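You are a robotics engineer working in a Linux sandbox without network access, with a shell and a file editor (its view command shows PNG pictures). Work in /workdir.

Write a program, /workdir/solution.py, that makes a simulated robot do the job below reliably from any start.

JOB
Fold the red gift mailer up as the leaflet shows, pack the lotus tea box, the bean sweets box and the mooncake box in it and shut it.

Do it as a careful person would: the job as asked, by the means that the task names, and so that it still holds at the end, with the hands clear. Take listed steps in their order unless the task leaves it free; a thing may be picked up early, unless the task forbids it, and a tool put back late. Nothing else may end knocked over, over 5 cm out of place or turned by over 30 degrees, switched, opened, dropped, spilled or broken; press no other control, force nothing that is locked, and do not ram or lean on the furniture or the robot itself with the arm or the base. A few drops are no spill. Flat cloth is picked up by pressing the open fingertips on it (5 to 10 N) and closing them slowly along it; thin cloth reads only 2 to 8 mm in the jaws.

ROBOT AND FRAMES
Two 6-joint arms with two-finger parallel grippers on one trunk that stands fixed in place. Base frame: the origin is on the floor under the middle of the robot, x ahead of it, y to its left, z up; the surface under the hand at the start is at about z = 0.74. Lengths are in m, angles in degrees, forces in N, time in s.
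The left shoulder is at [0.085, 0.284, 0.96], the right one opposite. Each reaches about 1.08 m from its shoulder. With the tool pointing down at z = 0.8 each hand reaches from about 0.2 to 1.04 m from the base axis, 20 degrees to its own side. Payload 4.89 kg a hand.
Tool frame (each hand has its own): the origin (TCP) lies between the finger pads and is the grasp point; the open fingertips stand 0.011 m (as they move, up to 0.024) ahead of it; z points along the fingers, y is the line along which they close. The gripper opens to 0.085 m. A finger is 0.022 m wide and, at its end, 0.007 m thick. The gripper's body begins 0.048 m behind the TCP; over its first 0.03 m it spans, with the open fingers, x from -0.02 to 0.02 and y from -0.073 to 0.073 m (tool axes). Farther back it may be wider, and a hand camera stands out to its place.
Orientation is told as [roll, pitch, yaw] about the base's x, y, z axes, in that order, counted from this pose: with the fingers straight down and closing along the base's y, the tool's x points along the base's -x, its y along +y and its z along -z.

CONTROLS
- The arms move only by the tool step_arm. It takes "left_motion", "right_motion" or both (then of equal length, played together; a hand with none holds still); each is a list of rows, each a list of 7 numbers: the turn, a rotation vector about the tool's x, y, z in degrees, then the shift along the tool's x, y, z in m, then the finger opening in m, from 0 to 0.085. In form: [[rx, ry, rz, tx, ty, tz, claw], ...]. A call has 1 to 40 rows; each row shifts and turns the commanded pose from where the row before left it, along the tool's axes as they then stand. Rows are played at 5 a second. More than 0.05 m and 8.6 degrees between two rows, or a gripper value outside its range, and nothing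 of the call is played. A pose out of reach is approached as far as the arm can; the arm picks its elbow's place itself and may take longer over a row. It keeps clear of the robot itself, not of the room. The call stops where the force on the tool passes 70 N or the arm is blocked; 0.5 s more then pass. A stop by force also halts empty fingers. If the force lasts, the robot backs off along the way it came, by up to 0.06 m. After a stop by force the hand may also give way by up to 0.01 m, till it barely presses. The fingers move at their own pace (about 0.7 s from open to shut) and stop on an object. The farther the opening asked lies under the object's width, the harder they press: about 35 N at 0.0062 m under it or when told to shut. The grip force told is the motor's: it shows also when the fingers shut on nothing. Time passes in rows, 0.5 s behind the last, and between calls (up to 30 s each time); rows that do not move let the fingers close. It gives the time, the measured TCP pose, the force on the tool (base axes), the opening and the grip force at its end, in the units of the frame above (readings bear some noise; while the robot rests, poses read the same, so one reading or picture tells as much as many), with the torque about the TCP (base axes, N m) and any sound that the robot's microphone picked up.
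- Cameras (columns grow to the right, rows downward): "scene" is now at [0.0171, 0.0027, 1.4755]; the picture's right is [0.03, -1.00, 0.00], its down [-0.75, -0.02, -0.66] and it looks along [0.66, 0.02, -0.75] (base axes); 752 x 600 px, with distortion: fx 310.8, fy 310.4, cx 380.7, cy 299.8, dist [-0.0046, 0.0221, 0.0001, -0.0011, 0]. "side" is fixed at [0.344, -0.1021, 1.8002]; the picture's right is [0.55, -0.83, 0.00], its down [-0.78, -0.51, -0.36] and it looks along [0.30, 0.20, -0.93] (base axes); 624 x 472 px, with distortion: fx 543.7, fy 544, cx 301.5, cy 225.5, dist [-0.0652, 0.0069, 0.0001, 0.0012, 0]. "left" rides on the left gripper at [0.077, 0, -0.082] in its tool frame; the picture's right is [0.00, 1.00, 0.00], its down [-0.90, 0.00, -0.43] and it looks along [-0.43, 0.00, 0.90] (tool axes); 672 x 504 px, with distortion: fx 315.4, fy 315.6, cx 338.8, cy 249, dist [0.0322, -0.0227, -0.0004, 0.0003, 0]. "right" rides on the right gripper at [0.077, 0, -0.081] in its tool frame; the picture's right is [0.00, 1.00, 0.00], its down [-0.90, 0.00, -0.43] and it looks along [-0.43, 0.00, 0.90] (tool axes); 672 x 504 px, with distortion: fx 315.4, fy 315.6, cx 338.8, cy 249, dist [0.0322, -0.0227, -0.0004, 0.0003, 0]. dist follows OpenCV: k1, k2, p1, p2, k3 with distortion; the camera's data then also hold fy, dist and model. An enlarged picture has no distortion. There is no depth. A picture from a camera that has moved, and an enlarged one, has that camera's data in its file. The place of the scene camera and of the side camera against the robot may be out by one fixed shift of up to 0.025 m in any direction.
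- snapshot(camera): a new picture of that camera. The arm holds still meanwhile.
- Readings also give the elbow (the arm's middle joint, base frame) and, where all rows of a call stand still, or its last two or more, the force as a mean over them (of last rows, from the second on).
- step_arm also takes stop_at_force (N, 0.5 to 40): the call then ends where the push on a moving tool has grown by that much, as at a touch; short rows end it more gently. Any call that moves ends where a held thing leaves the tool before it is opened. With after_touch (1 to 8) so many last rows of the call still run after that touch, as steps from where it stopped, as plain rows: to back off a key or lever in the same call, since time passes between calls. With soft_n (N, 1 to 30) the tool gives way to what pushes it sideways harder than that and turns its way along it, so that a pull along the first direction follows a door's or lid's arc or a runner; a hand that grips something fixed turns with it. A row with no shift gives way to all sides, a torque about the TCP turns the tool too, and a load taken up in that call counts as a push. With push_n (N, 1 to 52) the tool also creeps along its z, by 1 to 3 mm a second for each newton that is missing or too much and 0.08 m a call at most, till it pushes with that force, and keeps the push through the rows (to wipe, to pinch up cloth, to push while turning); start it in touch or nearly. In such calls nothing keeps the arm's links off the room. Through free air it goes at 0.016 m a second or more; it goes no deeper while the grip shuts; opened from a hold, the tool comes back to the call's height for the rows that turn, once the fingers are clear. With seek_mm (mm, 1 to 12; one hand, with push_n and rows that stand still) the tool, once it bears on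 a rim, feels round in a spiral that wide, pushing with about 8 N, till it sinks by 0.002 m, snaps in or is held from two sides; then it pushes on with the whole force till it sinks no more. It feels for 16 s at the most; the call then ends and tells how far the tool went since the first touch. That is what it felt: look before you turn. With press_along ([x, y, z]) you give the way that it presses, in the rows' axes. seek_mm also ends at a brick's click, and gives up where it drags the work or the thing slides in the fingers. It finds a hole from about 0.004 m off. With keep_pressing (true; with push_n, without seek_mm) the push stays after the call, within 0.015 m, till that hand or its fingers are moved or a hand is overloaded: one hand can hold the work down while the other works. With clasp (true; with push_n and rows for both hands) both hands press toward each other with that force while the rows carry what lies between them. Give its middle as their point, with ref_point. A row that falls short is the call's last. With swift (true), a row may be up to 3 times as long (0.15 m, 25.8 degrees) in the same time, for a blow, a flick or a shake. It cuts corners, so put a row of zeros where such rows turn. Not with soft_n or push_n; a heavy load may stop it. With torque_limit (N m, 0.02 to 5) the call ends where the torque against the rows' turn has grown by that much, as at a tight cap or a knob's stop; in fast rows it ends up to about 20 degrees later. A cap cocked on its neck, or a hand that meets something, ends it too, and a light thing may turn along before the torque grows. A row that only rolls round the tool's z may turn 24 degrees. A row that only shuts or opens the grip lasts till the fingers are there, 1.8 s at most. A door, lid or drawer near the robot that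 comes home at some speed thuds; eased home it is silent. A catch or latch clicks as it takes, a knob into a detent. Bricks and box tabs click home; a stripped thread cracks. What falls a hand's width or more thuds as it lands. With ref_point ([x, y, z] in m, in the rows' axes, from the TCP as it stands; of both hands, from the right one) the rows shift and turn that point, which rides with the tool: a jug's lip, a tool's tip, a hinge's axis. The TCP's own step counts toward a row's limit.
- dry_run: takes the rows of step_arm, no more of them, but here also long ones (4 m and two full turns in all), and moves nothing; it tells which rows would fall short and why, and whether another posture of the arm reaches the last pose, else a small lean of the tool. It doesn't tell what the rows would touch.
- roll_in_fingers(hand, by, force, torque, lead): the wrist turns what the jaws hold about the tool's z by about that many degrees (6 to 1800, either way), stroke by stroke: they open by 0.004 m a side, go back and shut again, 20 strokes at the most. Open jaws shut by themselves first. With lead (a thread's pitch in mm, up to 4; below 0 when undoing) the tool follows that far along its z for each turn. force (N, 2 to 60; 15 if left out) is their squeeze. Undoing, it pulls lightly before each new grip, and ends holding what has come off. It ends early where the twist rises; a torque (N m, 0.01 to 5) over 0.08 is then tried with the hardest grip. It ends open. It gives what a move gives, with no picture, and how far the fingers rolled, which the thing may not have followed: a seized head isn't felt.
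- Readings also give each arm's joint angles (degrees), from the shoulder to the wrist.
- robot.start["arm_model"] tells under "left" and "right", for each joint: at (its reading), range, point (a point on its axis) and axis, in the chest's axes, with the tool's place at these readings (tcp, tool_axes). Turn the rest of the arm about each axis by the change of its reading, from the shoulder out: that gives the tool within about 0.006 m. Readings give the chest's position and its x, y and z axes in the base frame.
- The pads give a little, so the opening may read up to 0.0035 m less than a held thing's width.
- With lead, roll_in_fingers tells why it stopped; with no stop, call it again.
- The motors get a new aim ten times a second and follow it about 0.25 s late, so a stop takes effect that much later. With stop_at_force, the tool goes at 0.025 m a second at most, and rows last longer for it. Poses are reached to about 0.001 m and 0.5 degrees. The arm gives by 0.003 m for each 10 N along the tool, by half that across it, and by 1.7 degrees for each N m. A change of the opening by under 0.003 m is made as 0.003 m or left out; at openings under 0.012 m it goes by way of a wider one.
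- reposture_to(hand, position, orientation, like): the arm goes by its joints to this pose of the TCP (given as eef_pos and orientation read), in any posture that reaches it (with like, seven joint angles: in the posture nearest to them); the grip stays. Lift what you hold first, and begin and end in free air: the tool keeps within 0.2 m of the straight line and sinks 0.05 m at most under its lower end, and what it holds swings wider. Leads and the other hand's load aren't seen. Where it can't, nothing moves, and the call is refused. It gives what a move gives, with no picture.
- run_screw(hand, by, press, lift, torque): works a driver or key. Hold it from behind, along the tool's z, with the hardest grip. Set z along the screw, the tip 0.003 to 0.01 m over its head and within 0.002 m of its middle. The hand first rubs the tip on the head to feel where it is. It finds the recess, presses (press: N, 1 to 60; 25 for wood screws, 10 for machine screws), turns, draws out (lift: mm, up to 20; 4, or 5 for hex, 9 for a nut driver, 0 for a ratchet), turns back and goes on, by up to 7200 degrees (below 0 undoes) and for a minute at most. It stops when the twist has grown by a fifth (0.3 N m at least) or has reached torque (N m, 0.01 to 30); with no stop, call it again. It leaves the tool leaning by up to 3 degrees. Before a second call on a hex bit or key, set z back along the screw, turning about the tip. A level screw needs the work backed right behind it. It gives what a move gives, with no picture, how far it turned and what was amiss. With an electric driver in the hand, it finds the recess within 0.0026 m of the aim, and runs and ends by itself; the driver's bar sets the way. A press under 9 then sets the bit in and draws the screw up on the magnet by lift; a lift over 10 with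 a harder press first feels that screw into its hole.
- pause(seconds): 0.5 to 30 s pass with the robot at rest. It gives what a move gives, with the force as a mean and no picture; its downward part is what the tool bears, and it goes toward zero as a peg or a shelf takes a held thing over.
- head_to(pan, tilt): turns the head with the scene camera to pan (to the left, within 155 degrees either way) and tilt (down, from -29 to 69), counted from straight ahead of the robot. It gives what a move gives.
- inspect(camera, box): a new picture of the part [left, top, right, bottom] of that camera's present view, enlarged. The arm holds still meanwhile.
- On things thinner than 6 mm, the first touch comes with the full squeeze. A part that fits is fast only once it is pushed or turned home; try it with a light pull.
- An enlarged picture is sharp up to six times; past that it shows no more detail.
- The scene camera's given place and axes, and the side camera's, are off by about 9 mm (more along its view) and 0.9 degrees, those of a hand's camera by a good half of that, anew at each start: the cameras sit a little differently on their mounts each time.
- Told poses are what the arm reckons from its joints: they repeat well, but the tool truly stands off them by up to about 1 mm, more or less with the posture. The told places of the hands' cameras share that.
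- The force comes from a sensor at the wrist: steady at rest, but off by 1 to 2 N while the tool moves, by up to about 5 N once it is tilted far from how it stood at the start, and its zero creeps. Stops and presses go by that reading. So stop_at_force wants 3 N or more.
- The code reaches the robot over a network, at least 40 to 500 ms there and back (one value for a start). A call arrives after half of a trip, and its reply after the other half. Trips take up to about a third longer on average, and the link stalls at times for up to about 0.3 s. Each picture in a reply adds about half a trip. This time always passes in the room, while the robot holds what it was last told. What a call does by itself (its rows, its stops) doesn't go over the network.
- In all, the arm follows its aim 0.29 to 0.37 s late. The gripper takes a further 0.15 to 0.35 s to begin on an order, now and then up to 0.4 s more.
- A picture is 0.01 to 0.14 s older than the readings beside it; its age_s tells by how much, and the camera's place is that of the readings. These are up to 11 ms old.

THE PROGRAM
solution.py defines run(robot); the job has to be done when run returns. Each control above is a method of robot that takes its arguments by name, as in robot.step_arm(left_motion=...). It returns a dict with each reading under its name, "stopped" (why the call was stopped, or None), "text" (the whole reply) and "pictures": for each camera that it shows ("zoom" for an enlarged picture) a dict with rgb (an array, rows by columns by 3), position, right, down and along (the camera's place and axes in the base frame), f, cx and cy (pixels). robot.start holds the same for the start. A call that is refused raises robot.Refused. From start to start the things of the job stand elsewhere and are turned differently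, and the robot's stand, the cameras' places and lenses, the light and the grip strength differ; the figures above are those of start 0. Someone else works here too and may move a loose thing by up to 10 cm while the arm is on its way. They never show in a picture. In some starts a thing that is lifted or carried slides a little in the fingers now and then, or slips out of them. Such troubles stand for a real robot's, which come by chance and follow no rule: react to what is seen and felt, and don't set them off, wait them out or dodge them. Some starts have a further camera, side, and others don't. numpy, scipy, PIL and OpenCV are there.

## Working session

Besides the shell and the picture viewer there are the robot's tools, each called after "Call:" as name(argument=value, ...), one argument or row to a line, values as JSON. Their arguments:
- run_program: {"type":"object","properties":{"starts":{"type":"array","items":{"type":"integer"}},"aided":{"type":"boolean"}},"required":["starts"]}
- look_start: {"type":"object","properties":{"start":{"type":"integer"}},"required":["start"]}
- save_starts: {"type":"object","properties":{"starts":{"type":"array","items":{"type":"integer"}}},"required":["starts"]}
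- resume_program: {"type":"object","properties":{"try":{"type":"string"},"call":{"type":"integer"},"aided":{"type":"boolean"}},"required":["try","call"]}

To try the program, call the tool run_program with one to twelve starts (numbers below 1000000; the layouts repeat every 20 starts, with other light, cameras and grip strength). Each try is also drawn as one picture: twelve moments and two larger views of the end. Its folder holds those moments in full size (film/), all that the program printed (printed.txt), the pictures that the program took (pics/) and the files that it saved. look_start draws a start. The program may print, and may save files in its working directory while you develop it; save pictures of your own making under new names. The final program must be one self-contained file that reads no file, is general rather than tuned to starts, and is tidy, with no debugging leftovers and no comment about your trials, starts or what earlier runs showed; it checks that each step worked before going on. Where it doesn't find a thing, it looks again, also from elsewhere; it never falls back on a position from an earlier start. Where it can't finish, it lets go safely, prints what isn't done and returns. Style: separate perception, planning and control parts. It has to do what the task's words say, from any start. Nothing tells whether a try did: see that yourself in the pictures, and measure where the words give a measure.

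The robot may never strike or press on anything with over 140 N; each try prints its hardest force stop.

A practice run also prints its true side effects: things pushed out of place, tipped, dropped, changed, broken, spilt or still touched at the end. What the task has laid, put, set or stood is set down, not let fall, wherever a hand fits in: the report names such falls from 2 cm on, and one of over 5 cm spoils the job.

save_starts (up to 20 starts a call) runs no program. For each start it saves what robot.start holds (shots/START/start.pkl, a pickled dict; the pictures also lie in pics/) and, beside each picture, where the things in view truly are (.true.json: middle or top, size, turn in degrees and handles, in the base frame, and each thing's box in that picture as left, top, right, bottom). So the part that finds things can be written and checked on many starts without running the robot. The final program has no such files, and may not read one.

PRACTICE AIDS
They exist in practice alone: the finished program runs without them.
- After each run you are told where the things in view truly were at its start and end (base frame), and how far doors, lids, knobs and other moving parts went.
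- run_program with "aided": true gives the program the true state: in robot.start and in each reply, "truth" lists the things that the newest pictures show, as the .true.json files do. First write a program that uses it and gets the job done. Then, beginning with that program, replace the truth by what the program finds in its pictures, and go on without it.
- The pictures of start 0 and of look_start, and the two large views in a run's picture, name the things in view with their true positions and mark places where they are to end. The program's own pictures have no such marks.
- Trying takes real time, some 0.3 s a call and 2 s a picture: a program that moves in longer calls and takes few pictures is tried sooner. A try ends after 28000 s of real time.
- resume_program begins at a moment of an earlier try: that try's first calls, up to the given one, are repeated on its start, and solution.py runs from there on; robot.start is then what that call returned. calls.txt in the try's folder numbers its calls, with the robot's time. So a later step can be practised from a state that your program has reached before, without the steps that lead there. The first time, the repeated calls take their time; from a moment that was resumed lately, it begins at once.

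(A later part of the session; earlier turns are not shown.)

View /tmp/m.png

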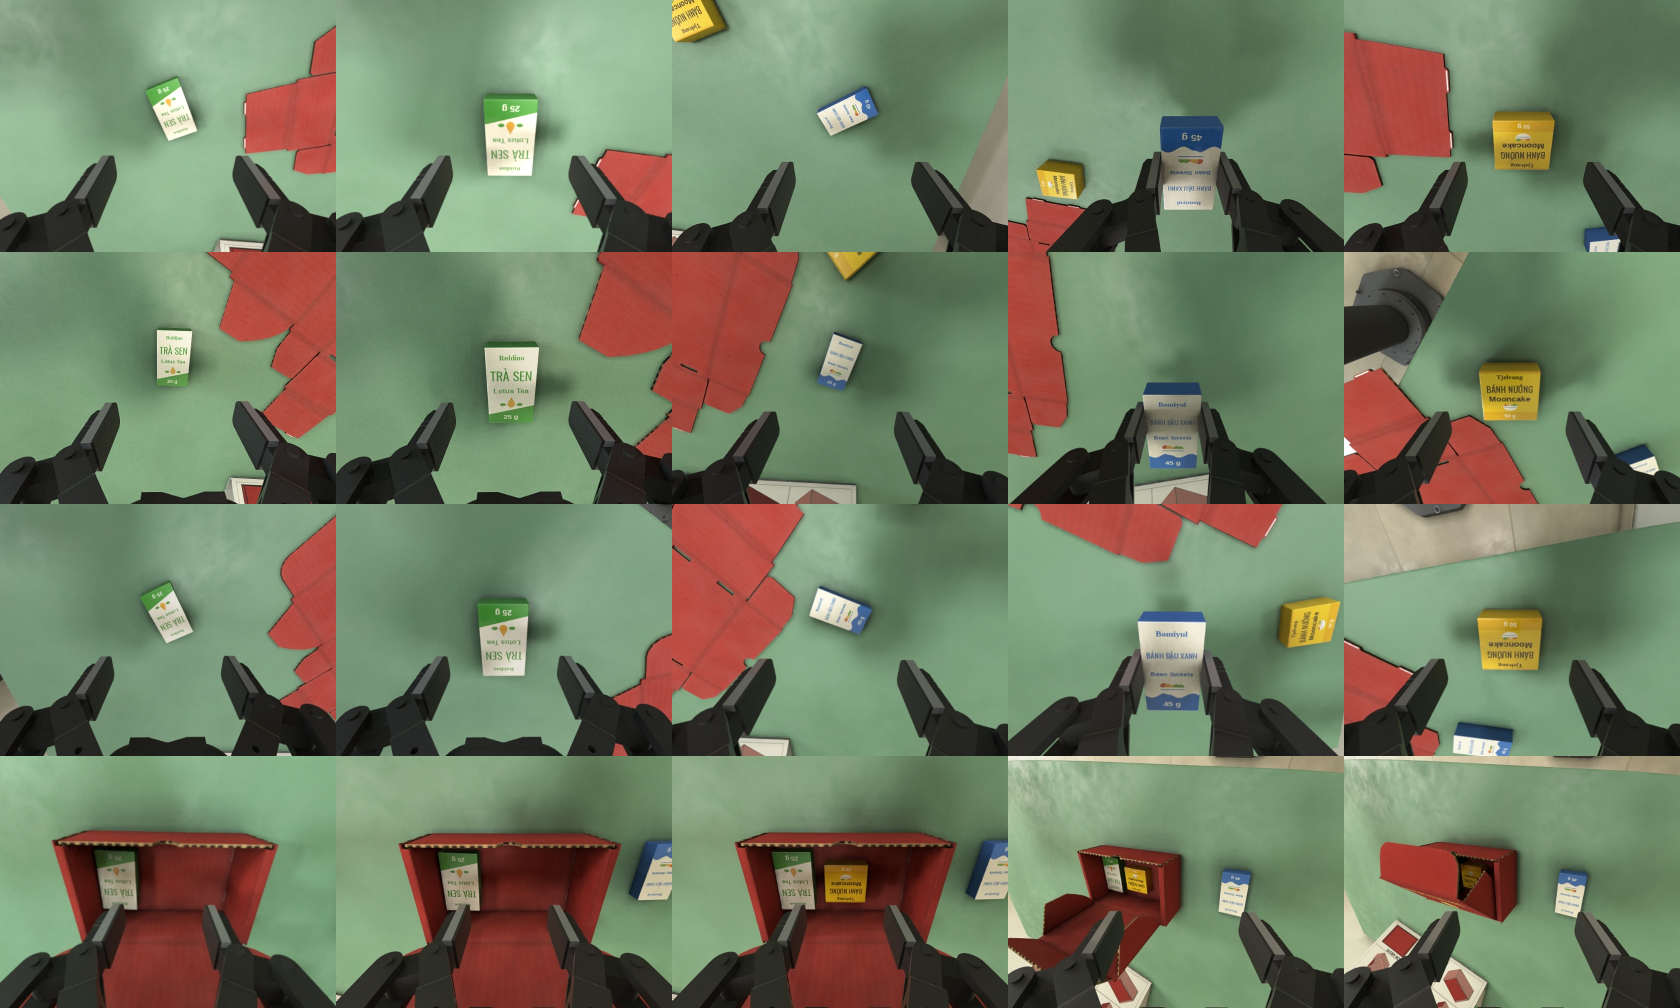

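```bash
cd /workdir; ls; ls src dev runs | head -80; wc -l src/*.py dev/*.py
```

```text
dev
pics
runs
shots
solution.py
src
start0
dev:
build.py
cam.py
e1.py
e2.py
e3.py
e4.py
e5.py
e6.py
e7.py
geo0.py
lib0.py
logs.sh
off.py
sids.py
sim.py
st.py
vt.py
x1.py
x2.py
x3.py
x4.py
x_truth.py

runs:
002_start10
003_start18
004_start18
005_start18
007_start18
007_start38
007_start58
008_start0
008_start18
008_start38
008_start58
008_start78
008_start98
009_start0
009_start18
009_start38
009_start58
009_start78
009_start98
010_start12
010_start3
010_start32
010_start52
011_start12
011_start23
011_start3
011_start32
012_start18
012_start38
013_start18
014_start18
015_start8
016_start18
017_start18
018_start18
019_start18
020_start18
021_start18
022_start22
022_start24
022_start25
022_start31

src:
a_head.py
b_model.py
c_vision.py
d_control.py
f_job.py
   147 src/a_head.py
    71 src/b_model.py
   311 src/c_vision.py
   120 src/d_control.py
   329 src/f_job.py
     4 dev/build.py
    18 dev/cam.py
    16 dev/e1.py
    23 dev/e2.py
    17 dev/e3.py
    48 dev/e4.py
    31 dev/e5.py
    51 dev/e6.py
    47 dev/e7.py
    17 dev/geo0.py
    91 dev/lib0.py
     9 dev/off.py
     1 dev/sids.py
   313 dev/sim.py
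    26 dev/st.py
    16 dev/vt.py
    13 dev/x1.py
     9 dev/x2.py
     8 dev/x3.py
    54 dev/x4.py
    85 dev/x_truth.py
  1875 total
```

```bash
cd /workdir; cat src/a_head.py src/b_model.py
```

```text
"""Fold the red gift mailer, pack three boxes in it and shut it.

Lengths are in mm and angles in degrees.  The mailer's own frame has its origin
on the table under the middle of its floor, y toward the lid and z up.
"""
import cv2
import numpy as np
from scipy.spatial.transform import Rotation

LEFT, RIGHT = -1, 1
HAND_NAME = {LEFT: "left", RIGHT: "right"}


class Trouble(Exception):
    """A step did not work out."""


def sin(a):
    return np.sin(np.radians(a))


def cos(a):
    return np.cos(np.radians(a))


def wrap(a, period=360):
    return (a + period / 2) % period - period / 2


def turn(axis, angle):
    return cv2.Rodrigues(np.radians(np.multiply(axis, float(angle))))[0]


def turn_z(angle):
    return np.array([[cos(angle), -sin(angle), 0], [sin(angle), cos(angle), 0], [0, 0, 1]])


def steps(first, last, most):
    """Values from first to last, both included, at most `most` apart."""
    return np.linspace(first, last, max(1, int(np.ceil(abs(last - first) / most))) + 1)


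def blend(x, *knots):
    """The piecewise linear function through the knots (x, value), at x."""
    xs = [k[0] for k in knots]
    values = np.array([k[1] for k in knots], float)
    if values.ndim == 1:
        return np.interp(x, xs, values)
    return np.array([np.interp(x, xs, column) for column in values.T])


# ---------------------------------------------------------------- hand poses
#
# A pose is [x, y, z, camera, lean x, lean y, gap]: the point midway between the
# fingertips, the azimuth of the hand's camera side, the angles by which the hand's
# body leans toward x and toward y, and the opening.

TOOL_DOWN = np.diag([-1.0, 1.0, -1.0])
FINGER_HALF_WIDTH, FINGER_THICKNESS = 11.0, 7.0


def tool_axes(pose):
    return turn((-pose[5], pose[4], 0), 1) @ turn_z(pose[3] + 180) @ TOOL_DOWN


def tip_ahead(gap):
    """How far the fingertips stand ahead of the TCP."""
    return np.sqrt(57.5 ** 2 - (gap / 2 - 5.7) ** 2) - 33


def tcp_of(pose):
    return pose[:3] - tool_axes(pose)[:, 2] * tip_ahead(pose[6])


def pose_at(point, camera, lean=(0, 0), gap=0):
    return np.array([*point, camera, *lean, gap], float)


def pose_pushing(point, way, camera, lean=(0, 0), gap=0):
    """The pose whose fingertips, pushing along `way`, just touch a plane through `point`."""
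    pose = pose_at(point, camera, lean, gap)
    x, y, _ = np.abs(np.dot(way, tool_axes(pose)))
    pose[:3] -= np.multiply(way, FINGER_HALF_WIDTH * x + (gap / 2 + FINGER_THICKNESS) * y)
    return pose


def pose_with_finger(point, which, camera, lean=(0, 0), gap=0, outer=False):
    """The pose that puts the pad's end (or the back) of the finger on the side `which` at `point`."""
    pose = pose_at(point, camera, lean, gap)
    across = tool_axes(pose)[:, 1]
    pose[:3] -= across * np.sign(across @ which) * (gap / 2 + outer * FINGER_THICKNESS)
    return pose


def pose_touching(point, way, which, camera, lean=(0, 0), gap=0):
    """Like pose_pushing, for the one finger on the side `which`."""
    pose = pose_at(point, camera, lean, gap)
    axes = tool_axes(pose)
    x, y, _ = np.abs(np.dot(way, axes))
    pose[:3] -= np.multiply(way, FINGER_HALF_WIDTH * x + FINGER_THICKNESS / 2 * y)
    pose[:3] -= axes[:, 1] * np.sign(axes[:, 1] @ which) * (gap + FINGER_THICKNESS) / 2
    return pose


def shifted(pose, x=0, y=0, z=0):
    return pose + [x, y, z, 0, 0, 0, 0]


def swung(pose, pivot, axis, angle):
    """The pose, turned as a whole about the level axis through `pivot`."""
    swing = turn(axis, angle)
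    return pose_from(pivot + swing @ (pose[:3] - pivot), swing @ tool_axes(pose), pose[6])


def pose_from(point, axes, gap):
    body = -axes[:, 2]
    lean = body[:2] / max(np.hypot(*body[:2]), 1e-9) * np.degrees(np.arccos(min(body[2], 1)))
    camera = turn((-lean[1], lean[0], 0), -1) @ axes[:, 0]
    return pose_at(point, np.degrees(np.arctan2(camera[1], camera[0])), lean, gap)


def with_gap(pose, gap):
    return np.array([*pose[:6], gap])


class Frame:
    """A frame standing on the table; mirrored, it lets one plan serve both sides."""

    def __init__(self, origin, yaw, side=RIGHT):
        self.origin, self.yaw, self.side = np.array(origin, float), yaw, side
        self.axes = turn_z(yaw) * [side, 1, 1]

    def seen_from(self, side):
        return Frame(self.origin, self.yaw, side)

    def point(self, local):
        return self.origin + np.asarray(local) @ self.axes.T

    def local(self, point):
        return (np.asarray(point) - self.origin) @ self.axes

    def __call__(self, pose):
        """A pose, or a list of them, in the base frame."""
        if isinstance(pose, list):
            return [self(p) for p in pose]
        camera = self.yaw + (pose[3] if self.side == RIGHT else 180 - pose[3])
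        return pose_at(self.point(pose[:3]), camera, self.axes[:2, :2] @ pose[4:6], pose[6])


# --------------------------------------------------------- the mailer's model

CARD = 2.9
HALF_DEPTH, HALF_WIDTH, HEIGHT = 56.6, 93.3, 62.9
SIDE_NAME = HAND_NAME


class Panel:
    """A convex piece of the flat blank, hinged to its parent about `axis` through `pivot`."""

    def __init__(self, parent, pivot, axis, outline):
        self.parent, self.pivot, self.axis = parent, np.array([*pivot, 0.0]), np.array([*axis, 0.0])
        self.outline = np.array([(x, y, 0) for x, y in outline], float)
        runs = np.roll(self.outline, -1, 0) - self.outline
        normals = np.cross(runs, (0, 0, 1)) / np.linalg.norm(runs, axis=1)[:, None]
        self.normals = normals * np.sign(normals[0] @ (self.outline[0] - self.outline.mean(0)))
        self.reaches = (self.normals * self.outline).sum(1)
        marks = [(corner + run * u, normal) for corner, run, normal in zip(self.outline, runs, self.normals)
                 for n in [int(np.linalg.norm(run) / 4)] for u in (np.arange(n) + 1) / (n + 1)]
        marks = [(p, normal) for p, normal in marks if abs(p[0]) > 14 or p[1] > -110]    # not at the thumb notch
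        self.rim, self.rim_normals = map(np.array, zip(*marks))


def blank_panels():
    def both(half):
        return half + [(-x, y) for x, y in reversed(half)]

    panels = {
        "floor": Panel(None, (0, 0), (1, 0), both([(93.3, -56.6), (93.3, 56.6)])),
        "front wall": Panel("floor", (0, -56.6), (-1, 0), both([(91.4, -56.6), (91.4, -119.5)])),
        "back wall": Panel("floor", (0, 56.6), (1, 0), both([(91.4, 56.6), (91.4, 119.7)])),
        "lid": Panel("back wall", (0, 119.7), (1, 0), both([(83.3, 119.7), (83.3, 229.4)])),
        "tuck flap": Panel("lid", (0, 229.4), (1, 0), both(
            [(78, 229.4), (78, 264), (76.3, 272.7), (71.6, 279.9), (64.4, 284.6), (56, 286.3)])),
    }
    ear = [(90, 59.9), (139, 59.9), (143, 63), (143, 101.5), (117, 116), (90, 118)]
    wing = [(82, 123), (92, 124.5), (103, 130), (114, 139), (125, 152), (136.5, 169), (136.5, 204), (82, 223)]
    for side, name in SIDE_NAME.items():
        for part, parent, outline in (
                ("front ear", "front wall", [(x, -y) for x, y in ear]),
                ("back ear", "back wall", ear),
                ("lid wing", "lid", wing),
                ("outer wall", "floor", [(93.3, -58), (156.2, -58), (156.2, 58), (93.3, 58)]),
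                ("wall top", f"{name} outer wall", [(156.2, -54.3), (163.1, -54), (163.1, 54), (156.2, 54.3)]),
                ("inner wall", f"{name} wall top", [(163.1, -54), (224.6, -51), (224.6, 51), (163.1, 54)])):
            outline = [(side * x, y) for x, y in outline]
            panels[f"{name} {part}"] = Panel(parent, outline[0], (0, -side), outline)
    return panels


PANELS = blank_panels()
SLOTS = np.array([(sx * 87.2, sy * y, 0) for sx in (-1, 1) for sy in (-1, 1) for y in steps(22, 38, 4)])


def placed_panels(state):
    """Axes and offset of each panel, which take the flat blank's points to the base frame.

    The state holds x, y, z (of the table) and yaw, and the angle of each panel's crease.
    """
    placed = {"floor": (turn_z(state["yaw"]), np.array([state["x"], state["y"], state["z"] + CARD / 2]))}
    for name, panel in PANELS.items():
        if panel.parent:
            axes, offset = placed[panel.parent]
            fold = turn(panel.axis, state[name])
            placed[name] = axes @ fold, offset + axes @ (panel.pivot - fold @ panel.pivot)
    return placed


BOX_SIZE = {"lotus tea box": (45, 80, 20), "bean sweets box": (40, 75, 18), "mooncake box": (52, 52, 22)}
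```

```bash
cd /workdir; cat src/c_vision.py
```

```text
# ---------------------------------------------------------------- perception

class Picture:
    """A camera picture.  `mount` corrects the camera's told place: a turn and a shift in its own axes."""

    def __init__(self, camera, data, mount):
        self.camera, self.mount = camera, mount
        self.told_position = np.array(data["position"], float) * 1000
        u, _, v = np.linalg.svd(np.array([data["right"], data["down"], data["along"]], float))
        self.told_axes = u @ v
        self.focal = np.array([data["f"], data.get("fy", data["f"])], float)
        self.centre = np.array([data["cx"], data["cy"]], float)
        self.distortion = np.array(data.get("dist", np.zeros(5)), float)
        self.rgb = cv2.GaussianBlur(np.asarray(data["rgb"], np.float32), (0, 0), 0.6)
        red, green, _ = np.moveaxis(self.rgb, 2, 0)
        self.excess = red - green
        self.redness = self.excess / (red + green + 20)
        evidence = np.where(self.redness > 0.2, 1, -0.7 * (green > 60)).astype(np.float32)   # a dark hand hides things
        self.evidence = cv2.resize(evidence, None, fx=0.5, fy=0.5, interpolation=cv2.INTER_AREA)

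    def place(self):
        return self.told_position + self.mount[3:] @ self.told_axes, turn(self.mount[:3], 1) @ self.told_axes

    def project(self, points):
        position, axes = self.place()
        q = (np.asarray(points) - position) @ axes.T
        x, y = np.moveaxis(np.clip(q[..., :2] / np.maximum(q[..., 2:], 1), -1.6, 1.6), -1, 0)
        k1, k2, p1, p2, k3 = self.distortion
        r = np.minimum(x * x + y * y, 2.5)
        radial = 1 + r * (k1 + r * (k2 + r * k3))
        bent = np.stack([x * radial + 2 * p1 * x * y + p2 * (r + 2 * x * x),
                         y * radial + 2 * p2 * x * y + p1 * (r + 2 * y * y)], -1)
        return self.centre + self.focal * bent

    def rays(self, pixels):
        flat = ((np.asarray(pixels, float) - self.centre) / self.focal).reshape(-1, 1, 2)
        flat = cv2.undistortPoints(flat, np.eye(3), self.distortion).reshape(-1, 2)
        return np.c_[flat, np.ones(len(flat))] @ self.place()[1]

    def on_level(self, pixels, z):
        """Where the pixels' rays meet the level plane at the height z."""
        position, rays = self.place()[0], self.rays(pixels)
        return position + rays * ((z - position[2]) / np.minimum(rays[:, 2], -1e-3))[:, None]

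    def shows(self, pixels, margin=4):
        return np.all((pixels > margin) & (pixels < np.array(self.excess.shape[::-1]) - 1 - margin), -1)

    @staticmethod
    def sample(image, pixels):
        pixels = pixels.astype(np.float32)
        return cv2.remap(image, pixels[..., 0], pixels[..., 1], cv2.INTER_LINEAR, borderMode=cv2.BORDER_REPLICATE)

    def profiles(self, image, pixels, normals, offsets):
        return self.sample(image, pixels[:, None] + normals[:, None] * offsets[None, :, None])


def peaks(strength, offsets):
    """The offset, finer than the grid, and the height of each row's highest peak."""
    rows, i = np.arange(len(strength)), strength[:, 1:-1].argmax(1) + 1
    before, top, after = strength[rows, i - 1], strength[rows, i], strength[rows, i + 1]
    nudge = np.clip(0.5 * (before - after) / np.minimum(before - 2 * top + after, -1e-6), -0.5, 0.5)
    return offsets[i] + nudge * (offsets[1] - offsets[0]), top


def gauss_newton_step(values, spreads, prior, residuals, scale):
    """Improve `values` (a list of (container, key)) on robustly weighted residuals and a Gaussian prior."""
    now = residuals()
    jacobian = np.zeros((len(now), len(values)))
    for i, (holder, key) in enumerate(values):
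        holder[key] += 0.05
        jacobian[:, i] = (residuals() - now) / 0.05
        holder[key] -= 0.05
    drift = np.array([holder[key] for holder, key in values]) - prior
    step = np.zeros(len(values))
    for _ in range(4):
        weights = 1 / (1 + ((now + jacobian @ step) / scale) ** 2) ** 2 / 4
        step = -np.linalg.solve(jacobian.T @ (jacobian * weights[:, None]) + np.diag(spreads ** -2.0),
                                jacobian.T @ (now * weights) + drift / spreads ** 2)
    for (holder, key), change in zip(values, step):
        holder[key] += change


def card_depths(placed, origin, rays):
    """For each panel and ray, the multiple of the ray at which it meets the panel, or infinity."""
    depths = np.full((len(PANELS), len(rays)), np.inf)
    for row, (name, panel) in zip(depths, PANELS.items()):
        axes, offset = placed[name]
        start, ways = (origin - offset) @ axes, rays @ axes
        depth = -start[2] / np.where(np.abs(ways[:, 2]) < 1e-9, 1e-9, ways[:, 2])
        inside = ((start + ways * depth[:, None]) @ panel.normals.T <= panel.reaches + 0.7).all(1) & (depth > 0)
        row[inside] = depth[inside]
    return depths


class Marks:
    """The points of the mailer that should show in a picture, on its outline or on a pale line."""

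    def __init__(self, picture, state):
        self.picture = picture
        placed, eye = placed_panels(state), picture.place()[0]
        groups = [(name, panel.rim, panel.rim_normals, False) for name, panel in PANELS.items()]
        groups.append(("floor", SLOTS, np.tile([1.0, 0, 0], (len(SLOTS), 1)), True))
        panel, flat, spot, across, line, usable = map(np.concatenate, zip(*(
            self.candidates(placed, eye, state["z"], *group) for group in groups)))
        pixels = picture.project(spot)
        usable &= picture.shows(pixels)
        panel, flat, spot, across, line, pixels = (a[usable] for a in (panel, flat, spot, across, line, pixels))
        normals = picture.project(spot + across) - pixels
        normals /= np.maximum(np.linalg.norm(normals, axis=1), 1e-9)[:, None]
        pixel_size = (np.linalg.norm(spot - eye, axis=1) / picture.focal[0])[:, None]
        depths = card_depths(placed, eye, spot - eye)
        depths[panel, np.arange(len(panel))] = np.inf
        hidden = depths.min(0) < 0.985
        backed, fronted = (np.isfinite(card_depths(placed, eye, spot + across * pixel_size * k - eye)).any(0)
                           for k in (4, -2.5))
        keep = ~hidden & fronted & (line | ~backed)
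        self.panel, self.flat, self.normals, self.line = panel[keep], flat[keep], normals[keep], (line & backed)[keep]
        self.across = across[keep]

    @staticmethod
    def candidates(placed, eye, table, name, rim, rim_normals, slot):
        axes, offset = placed[name]
        view = (eye - offset) @ axes - rim
        view /= np.linalg.norm(view, axis=1)[:, None]
        facing, cut_facing = view[:, 2], (view * rim_normals).sum(1)
        pale = np.abs(rim_normals[:, 1]) > 0.5     # cuts across the flutes are cream, cuts along them red
        line = slot | pale & (cut_facing > 0.45) & ((rim @ axes[2] + offset[2]) > table + 12)
        depth = np.where(line, 0, np.where((cut_facing > 0) & ~pale, -1, 1) * np.sign(facing) * CARD / 2)
        flat = rim + depth[:, None] * [0, 0, 1]
        across = np.cross(np.cross(rim_normals, (0, 0, 1)), view)
        across *= np.sign((across * rim_normals).sum(1))[:, None]
        across /= np.maximum(np.linalg.norm(across, axis=1), 1e-9)[:, None]
        usable = line | (np.abs(facing) > 0.15)
        index = np.full(len(rim), list(PANELS).index(name))
        return index, flat, flat @ axes.T + offset, across @ axes.T, line, usable

    def pixels(self, placed):
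        axes, offsets = map(np.array, zip(*placed.values()))
        return self.picture.project(np.einsum("nij,nj->ni", axes[self.panel], self.flat) + offsets[self.panel])

    def seek(self, placed, reach):
        """Look along each mark's normal for its edge or line."""
        pixels, picture = self.pixels(placed), self.picture
        self.found, self.targets = np.zeros(len(pixels), bool), pixels
        if not len(pixels):
            return
        offsets = steps(-reach, reach, 0.5)

        def at(image, shift):
            return picture.profiles(image, pixels, self.normals, offsets + shift)

        inner, outer = at(picture.redness, -2.5), at(picture.redness, 2.5)
        fall = (at(picture.excess, -0.75) - at(picture.excess, 0.75)) / 25
        edge = np.minimum(fall, 1 + fall / 10) * (inner > 0.17) * (outer < 0.15) * (inner - outer > 0.13)
        inner, outer = at(picture.redness, -3.5), at(picture.redness, 3.5)
        dip = (np.minimum(inner, outer) - (at(picture.redness, -0.7) + at(picture.redness, 0.7)) / 2) / 0.15
        line = np.minimum(dip, 1 + dip / 10) * (np.minimum(inner, outer) > 0.2)
        strength = np.where(self.line[:, None], line, edge) * (1 - 0.03 * (offsets / reach) ** 2)
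        offset, height = peaks(strength, offsets)
        self.found = (height > 0.35) & (np.abs(offset) < reach - 0.6)
        self.targets = pixels + self.normals * offset[:, None]

    def misfit(self, placed):
        return ((self.pixels(placed) - self.targets) * self.normals).sum(1)[self.found]


def fit_mailer(pictures, state, spreads, mounts=(), reaches=(12, 8, 5, 3, 3, 3)):
    """Refine the state's entries named in `spreads`, and the given mounts, on the pictures' edges.

    Returns, for each panel, how many marks should show and how many of them do.
    """
    values = [(state, key) for key in spreads] + [(mount, i) for mount in mounts for i in range(6)]
    sigmas = np.array(list(spreads.values()) + [0.6, 0.6, 0.6, 5, 5, 5] * len(mounts), float)
    prior = np.array([state[key] for key in spreads] + [0] * 6 * len(mounts), float)

    def residuals():
        placed = placed_panels(state)
        return np.concatenate([m.misfit(placed) for m in marks])

    for reach in reaches:
        marks = [Marks(picture, state) for picture in pictures]
        for m in marks:
            m.seek(placed_panels(state), reach)
        gauss_newton_step(values, sigmas, prior, residuals, max(1.2, reach / 2.5))
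    panel = np.concatenate([m.panel for m in marks])
    good = np.concatenate([m.panel[m.found] for m in marks])[np.abs(residuals()) < 1.5]
    return {name: np.array([np.sum(panel == i), np.sum(good == i)]) for i, name in enumerate(PANELS)}


def find_table_edge(pictures, z):
    """The table's near edge as a frame: x along the edge to the right, y onto the table."""
    xs, ys = steps(150, 800, 1), steps(-450, 450, 10)
    grid = np.stack([*np.meshgrid(xs, ys), np.full((len(ys), len(xs)), z)], -1)
    points = []
    for picture in pictures:
        pixels = picture.project(grid)
        seen = cv2.erode(picture.shows(pixels).astype(np.uint8), np.ones((1, 25), np.uint8)) > 0
        redness = picture.sample(picture.redness, pixels)
        mean = cv2.blur(redness, (9, 1))
        before, after = np.roll(mean, 7, 1), np.roll(mean, -7, 1)
        lit = cv2.erode(picture.sample(picture.rgb[..., 1].copy(), pixels), np.ones((1, 25), np.uint8)) > 45
        fall = (np.roll(redness, 1, 1) - np.roll(redness, -1, 1)) * (
            seen & lit & (before - after > 0.07) & (after < -0.05) & (np.abs(before - 0.05) < 0.1))
        x, height = peaks(fall, xs)
        points += [(a, b) for a, b, h in zip(x, ys, height) if h > 0.012]
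    points = np.array(points).reshape(-1, 2)
    lines = [(x - slope * y, slope) for x, y in points[::3] for slope in steps(-0.06, 0.06, 0.01)]
    near = max((np.abs(points[:, 0] - x - slope * points[:, 1]) < 3 for x, slope in lines), key=np.sum, default=[])
    if np.sum(near) < 12:
        return None
    slope, x = np.polyfit(points[near, 1], points[near, 0], 1)
    return Frame((x, 0, z), -90 - np.degrees(slope))


def overlap(pictures, state):
    """How well the mailer's silhouette covers what is red and spares what is not."""
    placed = placed_panels(state)
    outlines = [panel.outline @ placed[name][0].T + placed[name][1] for name, panel in PANELS.items()]
    ends = np.cumsum([len(outline) for outline in outlines])[:-1]
    total = 0.0
    for picture in pictures:
        mask = np.zeros(picture.evidence.shape, np.uint8)
        for polygon in np.split(((picture.project(np.vstack(outlines)) - 0.5) * 4).astype(np.int32), ends):
            cv2.fillConvexPoly(mask, polygon, 1, cv2.LINE_8, 3)
        total += cv2.mean(picture.evidence, mask)[0] * cv2.countNonZero(mask)
    return total


def climb(pictures, state, strides, halvings=2):
    """The state nearby with the best overlap, and that overlap."""
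    best = overlap(pictures, state)
    for scale in 0.5 ** np.arange(halvings + 1):
        improved = True
        while improved:
            improved = False
            for key, stride in strides.items():
                for change in (stride * scale, -stride * scale):
                    trial = {**state, key: state[key] + change}
                    score = overlap(pictures, trial)
                    if score > best:
                        best, state, improved = score, trial, True
                        break
    return best, state


def search_mailer(pictures, state):
    """The mailer's place, sought at every turn round the largest patch of red."""
    patches = []
    for picture in pictures:
        red = cv2.morphologyEx((picture.redness > 0.2).astype(np.uint8), cv2.MORPH_OPEN, np.ones((5, 5), np.uint8))
        _, _, stats, middles = cv2.connectedComponentsWithStats(red)
        patches += [(area, picture.on_level([middle], state["z"])[0])
                    for area, middle in zip(stats[1:, cv2.CC_STAT_AREA], middles[1:])]
    if not patches:
        raise Trouble("the mailer is not in sight")
    middle = max(patches, key=lambda patch: patch[0])[1]
    trials = []
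    for yaw in range(-180, 180, 20):
        x, y, _ = middle - turn_z(yaw) @ (0, 45, 0)
        trials.append(climb(pictures, {**state, "x": x, "y": y, "yaw": yaw}, {"x": 24, "y": 24, "yaw": 8}, 1))
    return climb(pictures, max(trials, key=lambda trial: trial[0])[1], {"x": 6, "y": 6, "yaw": 2}, 1)[1]


class Sight:
    """Takes pictures and keeps what they tell about the table, the mailer and the boxes."""

    def __init__(self, robot):
        self.robot = robot
        self.mounts = {camera: np.zeros(6) for camera in ("left", "right", "scene")}
        self.state = {"x": 0.0, "y": 0.0, "z": 740.0, "yaw": 0.0, **{name: 0.0 for name in PANELS if name != "floor"}}
        self.table = None

    def picture(self, camera):
        return Picture(camera, self.robot.snapshot(camera=camera)["pictures"][camera], self.mounts[camera])

    def hand_pictures(self):
        return [self.picture(camera) for camera in HAND_NAME.values()]

    def mailer(self):
        return Frame([self.state[key] for key in "xyz"], self.state["yaw"])

    def angle(self, panel):
        return self.state[panel]

    def glance(self):
        """Find the blank and the table's edge roughly, with the head's camera."""
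        scene = [self.picture("scene")]
        self.state = search_mailer(scene, self.state)
        self.table = find_table_edge(scene, self.state["z"])

    def calibrate(self, pictures):
        """Fit the hand cameras' mounts together with the flat blank's place, then find the table's edge."""
        self.state = climb(pictures, self.state, {"x": 12, "y": 12, "yaw": 3})[1]
        support = fit_mailer(pictures, self.state, {"x": 20, "y": 20, "yaw": 5, "z": 1},
                             [self.mounts[camera] for camera in HAND_NAME.values()], (14, 12, 8, 5, 3, 3, 3))
        behind = [p for p in pictures if self.table.local(p.place()[0])[1] > 30]
        self.table = find_table_edge(behind, self.state["z"])
        return sum(support.values())

    def look(self, expected=None):
        """Follow the mailer with both hand cameras; `expected` holds the angles of newly folded creases."""
        expected = expected or {}
        pictures = self.hand_pictures()
        state = {**self.state, **expected}
        loose = [name for name in PANELS if state.get(name) or name in expected]
        state = climb(pictures, state, {"x": 6, "y": 6, "yaw": 2, **dict.fromkeys(expected, 6)}, 1)[1]
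        support = fit_mailer(pictures, state, {"x": 5, "y": 5, "yaw": 2, **dict.fromkeys(loose, 6)})
        self.state = state
        return sum(support.values())
```

```bash
cd /workdir; cat src/d_control.py
```

```text
# ------------------------------------------------------------------- control

CAMERA_AZIMUTH_FROM = {LEFT: -30, RIGHT: -330}   # each wrist turns through 360 degrees from here


class Arms:
    """Plays paths of poses on the two arms and keeps their latest readings."""

    def __init__(self, robot):
        self.robot = robot
        self.reading = robot.start
        self.aim = {hand: self.pose(hand) for hand in HAND_NAME}

    def read(self, hand, what):
        return np.array(self.reading[f"{HAND_NAME[hand]}_{what}"], float)

    def force(self, hand):
        return self.read(hand, "wrist_force")

    def pose(self, hand):
        axes = Rotation.from_euler("xyz", self.read(hand, "orientation"), degrees=True).as_matrix() @ TOOL_DOWN
        gap = float(np.clip(self.read(hand, "width") * 1000, 0, 85))
        tip = self.read(hand, "eef_pos") * 1000 + axes[:, 2] * tip_ahead(gap)
        return self.unwound(hand, pose_from(tip, axes, gap))

    @staticmethod
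    def unwound(hand, pose):
        pose = np.array(pose, float)
        pose[3] = (pose[3] - CAMERA_AZIMUTH_FROM[hand]) % 360 + CAMERA_AZIMUTH_FROM[hand]
        return pose

    def adopt_measured(self, hand):
        pose, gap = self.pose(hand), self.aim[hand][6]
        pose[:3] += tool_axes(pose)[:, 2] * (tip_ahead(gap) - tip_ahead(pose[6]))
        pose[6] = gap
        self.aim[hand] = pose

    def trim(self):
        """With both hands in free air, take up the small offset between their aims and their places."""
        for hand in HAND_NAME:
            tcp = self.read(hand, "eef_pos") * 1000
            self.aim[hand][:3] += 0.7 * (tcp - tcp_of(self.aim[hand]))
            if np.abs(self.pose(hand)[3:6] - self.aim[hand][3:6]).max() > 0.7:
                self.adopt_measured(hand)

    def press(self, contacts, force):
        """Press the fingertips, now just above the poses {hand: pose}, on what lies there."""
        free = {hand: self.force(hand)[2] for hand in contacts}
        depth = {hand: force / 2.6 for hand in contacts}
        for _ in range(3):
            self.go({hand: shifted(pose, z=-depth[hand]) for hand, pose in contacts.items()}, step=5)
            missing = {hand: force - (self.force(hand)[2] - free[hand]) for hand in contacts}
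            if all(abs(value) < 0.2 * force + 0.5 for value in missing.values()):
                return
            depth = {hand: depth[hand] + np.clip(missing[hand] / 2.8, -4, 4) for hand in contacts}
        if max(missing.values()) > 0.5 * force:
            raise Trouble("a hand does not bear on the mailer")

    def move(self, paths, step=45, **options):
        """Move the hands together along {hand: poses}, `step` mm a row at most.

        Returns why the move was cut short, or None.
        """
        rows = self.sampled(paths, step)
        retries = 3
        while len(next(iter(rows.values()))):
            motions = {HAND_NAME[h] + "_motion": self.encoded(h, poses[:40]) for h, poses in rows.items()}
            self.reading = self.robot.step_arm(**motions, **options)
            why = self.reading["stopped"] or ("out of reach" if "out of reach" in self.reading["text"] else None)
            if why:
                for hand in rows:
                    self.adopt_measured(hand)
                if "held thing left" not in why or not retries:
                    return why
                retries -= 1
                done = max(np.linalg.norm(p[:40, :3] - self.aim[h][:3], axis=1).argmin() for h, p in rows.items())
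                rows = self.sampled({h: list(p[min(done + 1, len(p) - 1):]) for h, p in rows.items()}, step)
                continue
            for hand, poses in rows.items():
                self.aim[hand] = poses[:40][-1]
            rows = {hand: poses[40:] for hand, poses in rows.items()}
        return None

    def go(self, paths, step=45, **options):
        """Like move, for a move that must not be cut short."""
        why = self.move(paths, step, **options)
        if why:
            raise Trouble(f"a move was cut short: {why}")

    def sampled(self, paths, step):
        paths = {h: [self.unwound(h, p) for p in (path if isinstance(path, list) else [path])]
                 for h, path in paths.items()}
        count = max(map(len, paths.values()))
        paths = {h: [self.aim[h]] + path + path[-1:] * (count - len(path)) for h, path in paths.items()}
        rows = {hand: [] for hand in paths}
        for i in range(count):
            n = 1
            for path in paths.values():
                change = path[i + 1] - path[i]
                swing = np.hypot(change[3], np.hypot(*change[4:6])) + 0.3 * min(abs(change[3]), np.hypot(*change[4:6]))
                shift = max(np.linalg.norm(change[:3]), np.linalg.norm(tcp_of(path[i + 1]) - tcp_of(path[i])))
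                n = max(n, int(np.ceil(shift / step)), int(np.ceil(swing / 7.5)), int(np.ceil(abs(change[6]) / 22)))
            for hand, path in paths.items():
                rows[hand] += list(np.linspace(path[i], path[i + 1], n + 1)[1:])
        return {hand: np.array(poses) for hand, poses in rows.items()}

    def encoded(self, hand, poses):
        rows, before = [], self.aim[hand]
        for pose in poses:
            axes = tool_axes(before)
            swing = Rotation.from_matrix(axes.T @ tool_axes(pose)).as_rotvec(degrees=True)
            shift = (tcp_of(pose) - tcp_of(before)) @ axes / 1000
            rows.append([float(v) for v in (*swing, *shift, np.clip(pose[6] / 1000, 0, 0.085))])
            before = pose
        return rows

    def wait(self, seconds):
        self.reading = self.robot.pause(seconds=seconds)
```

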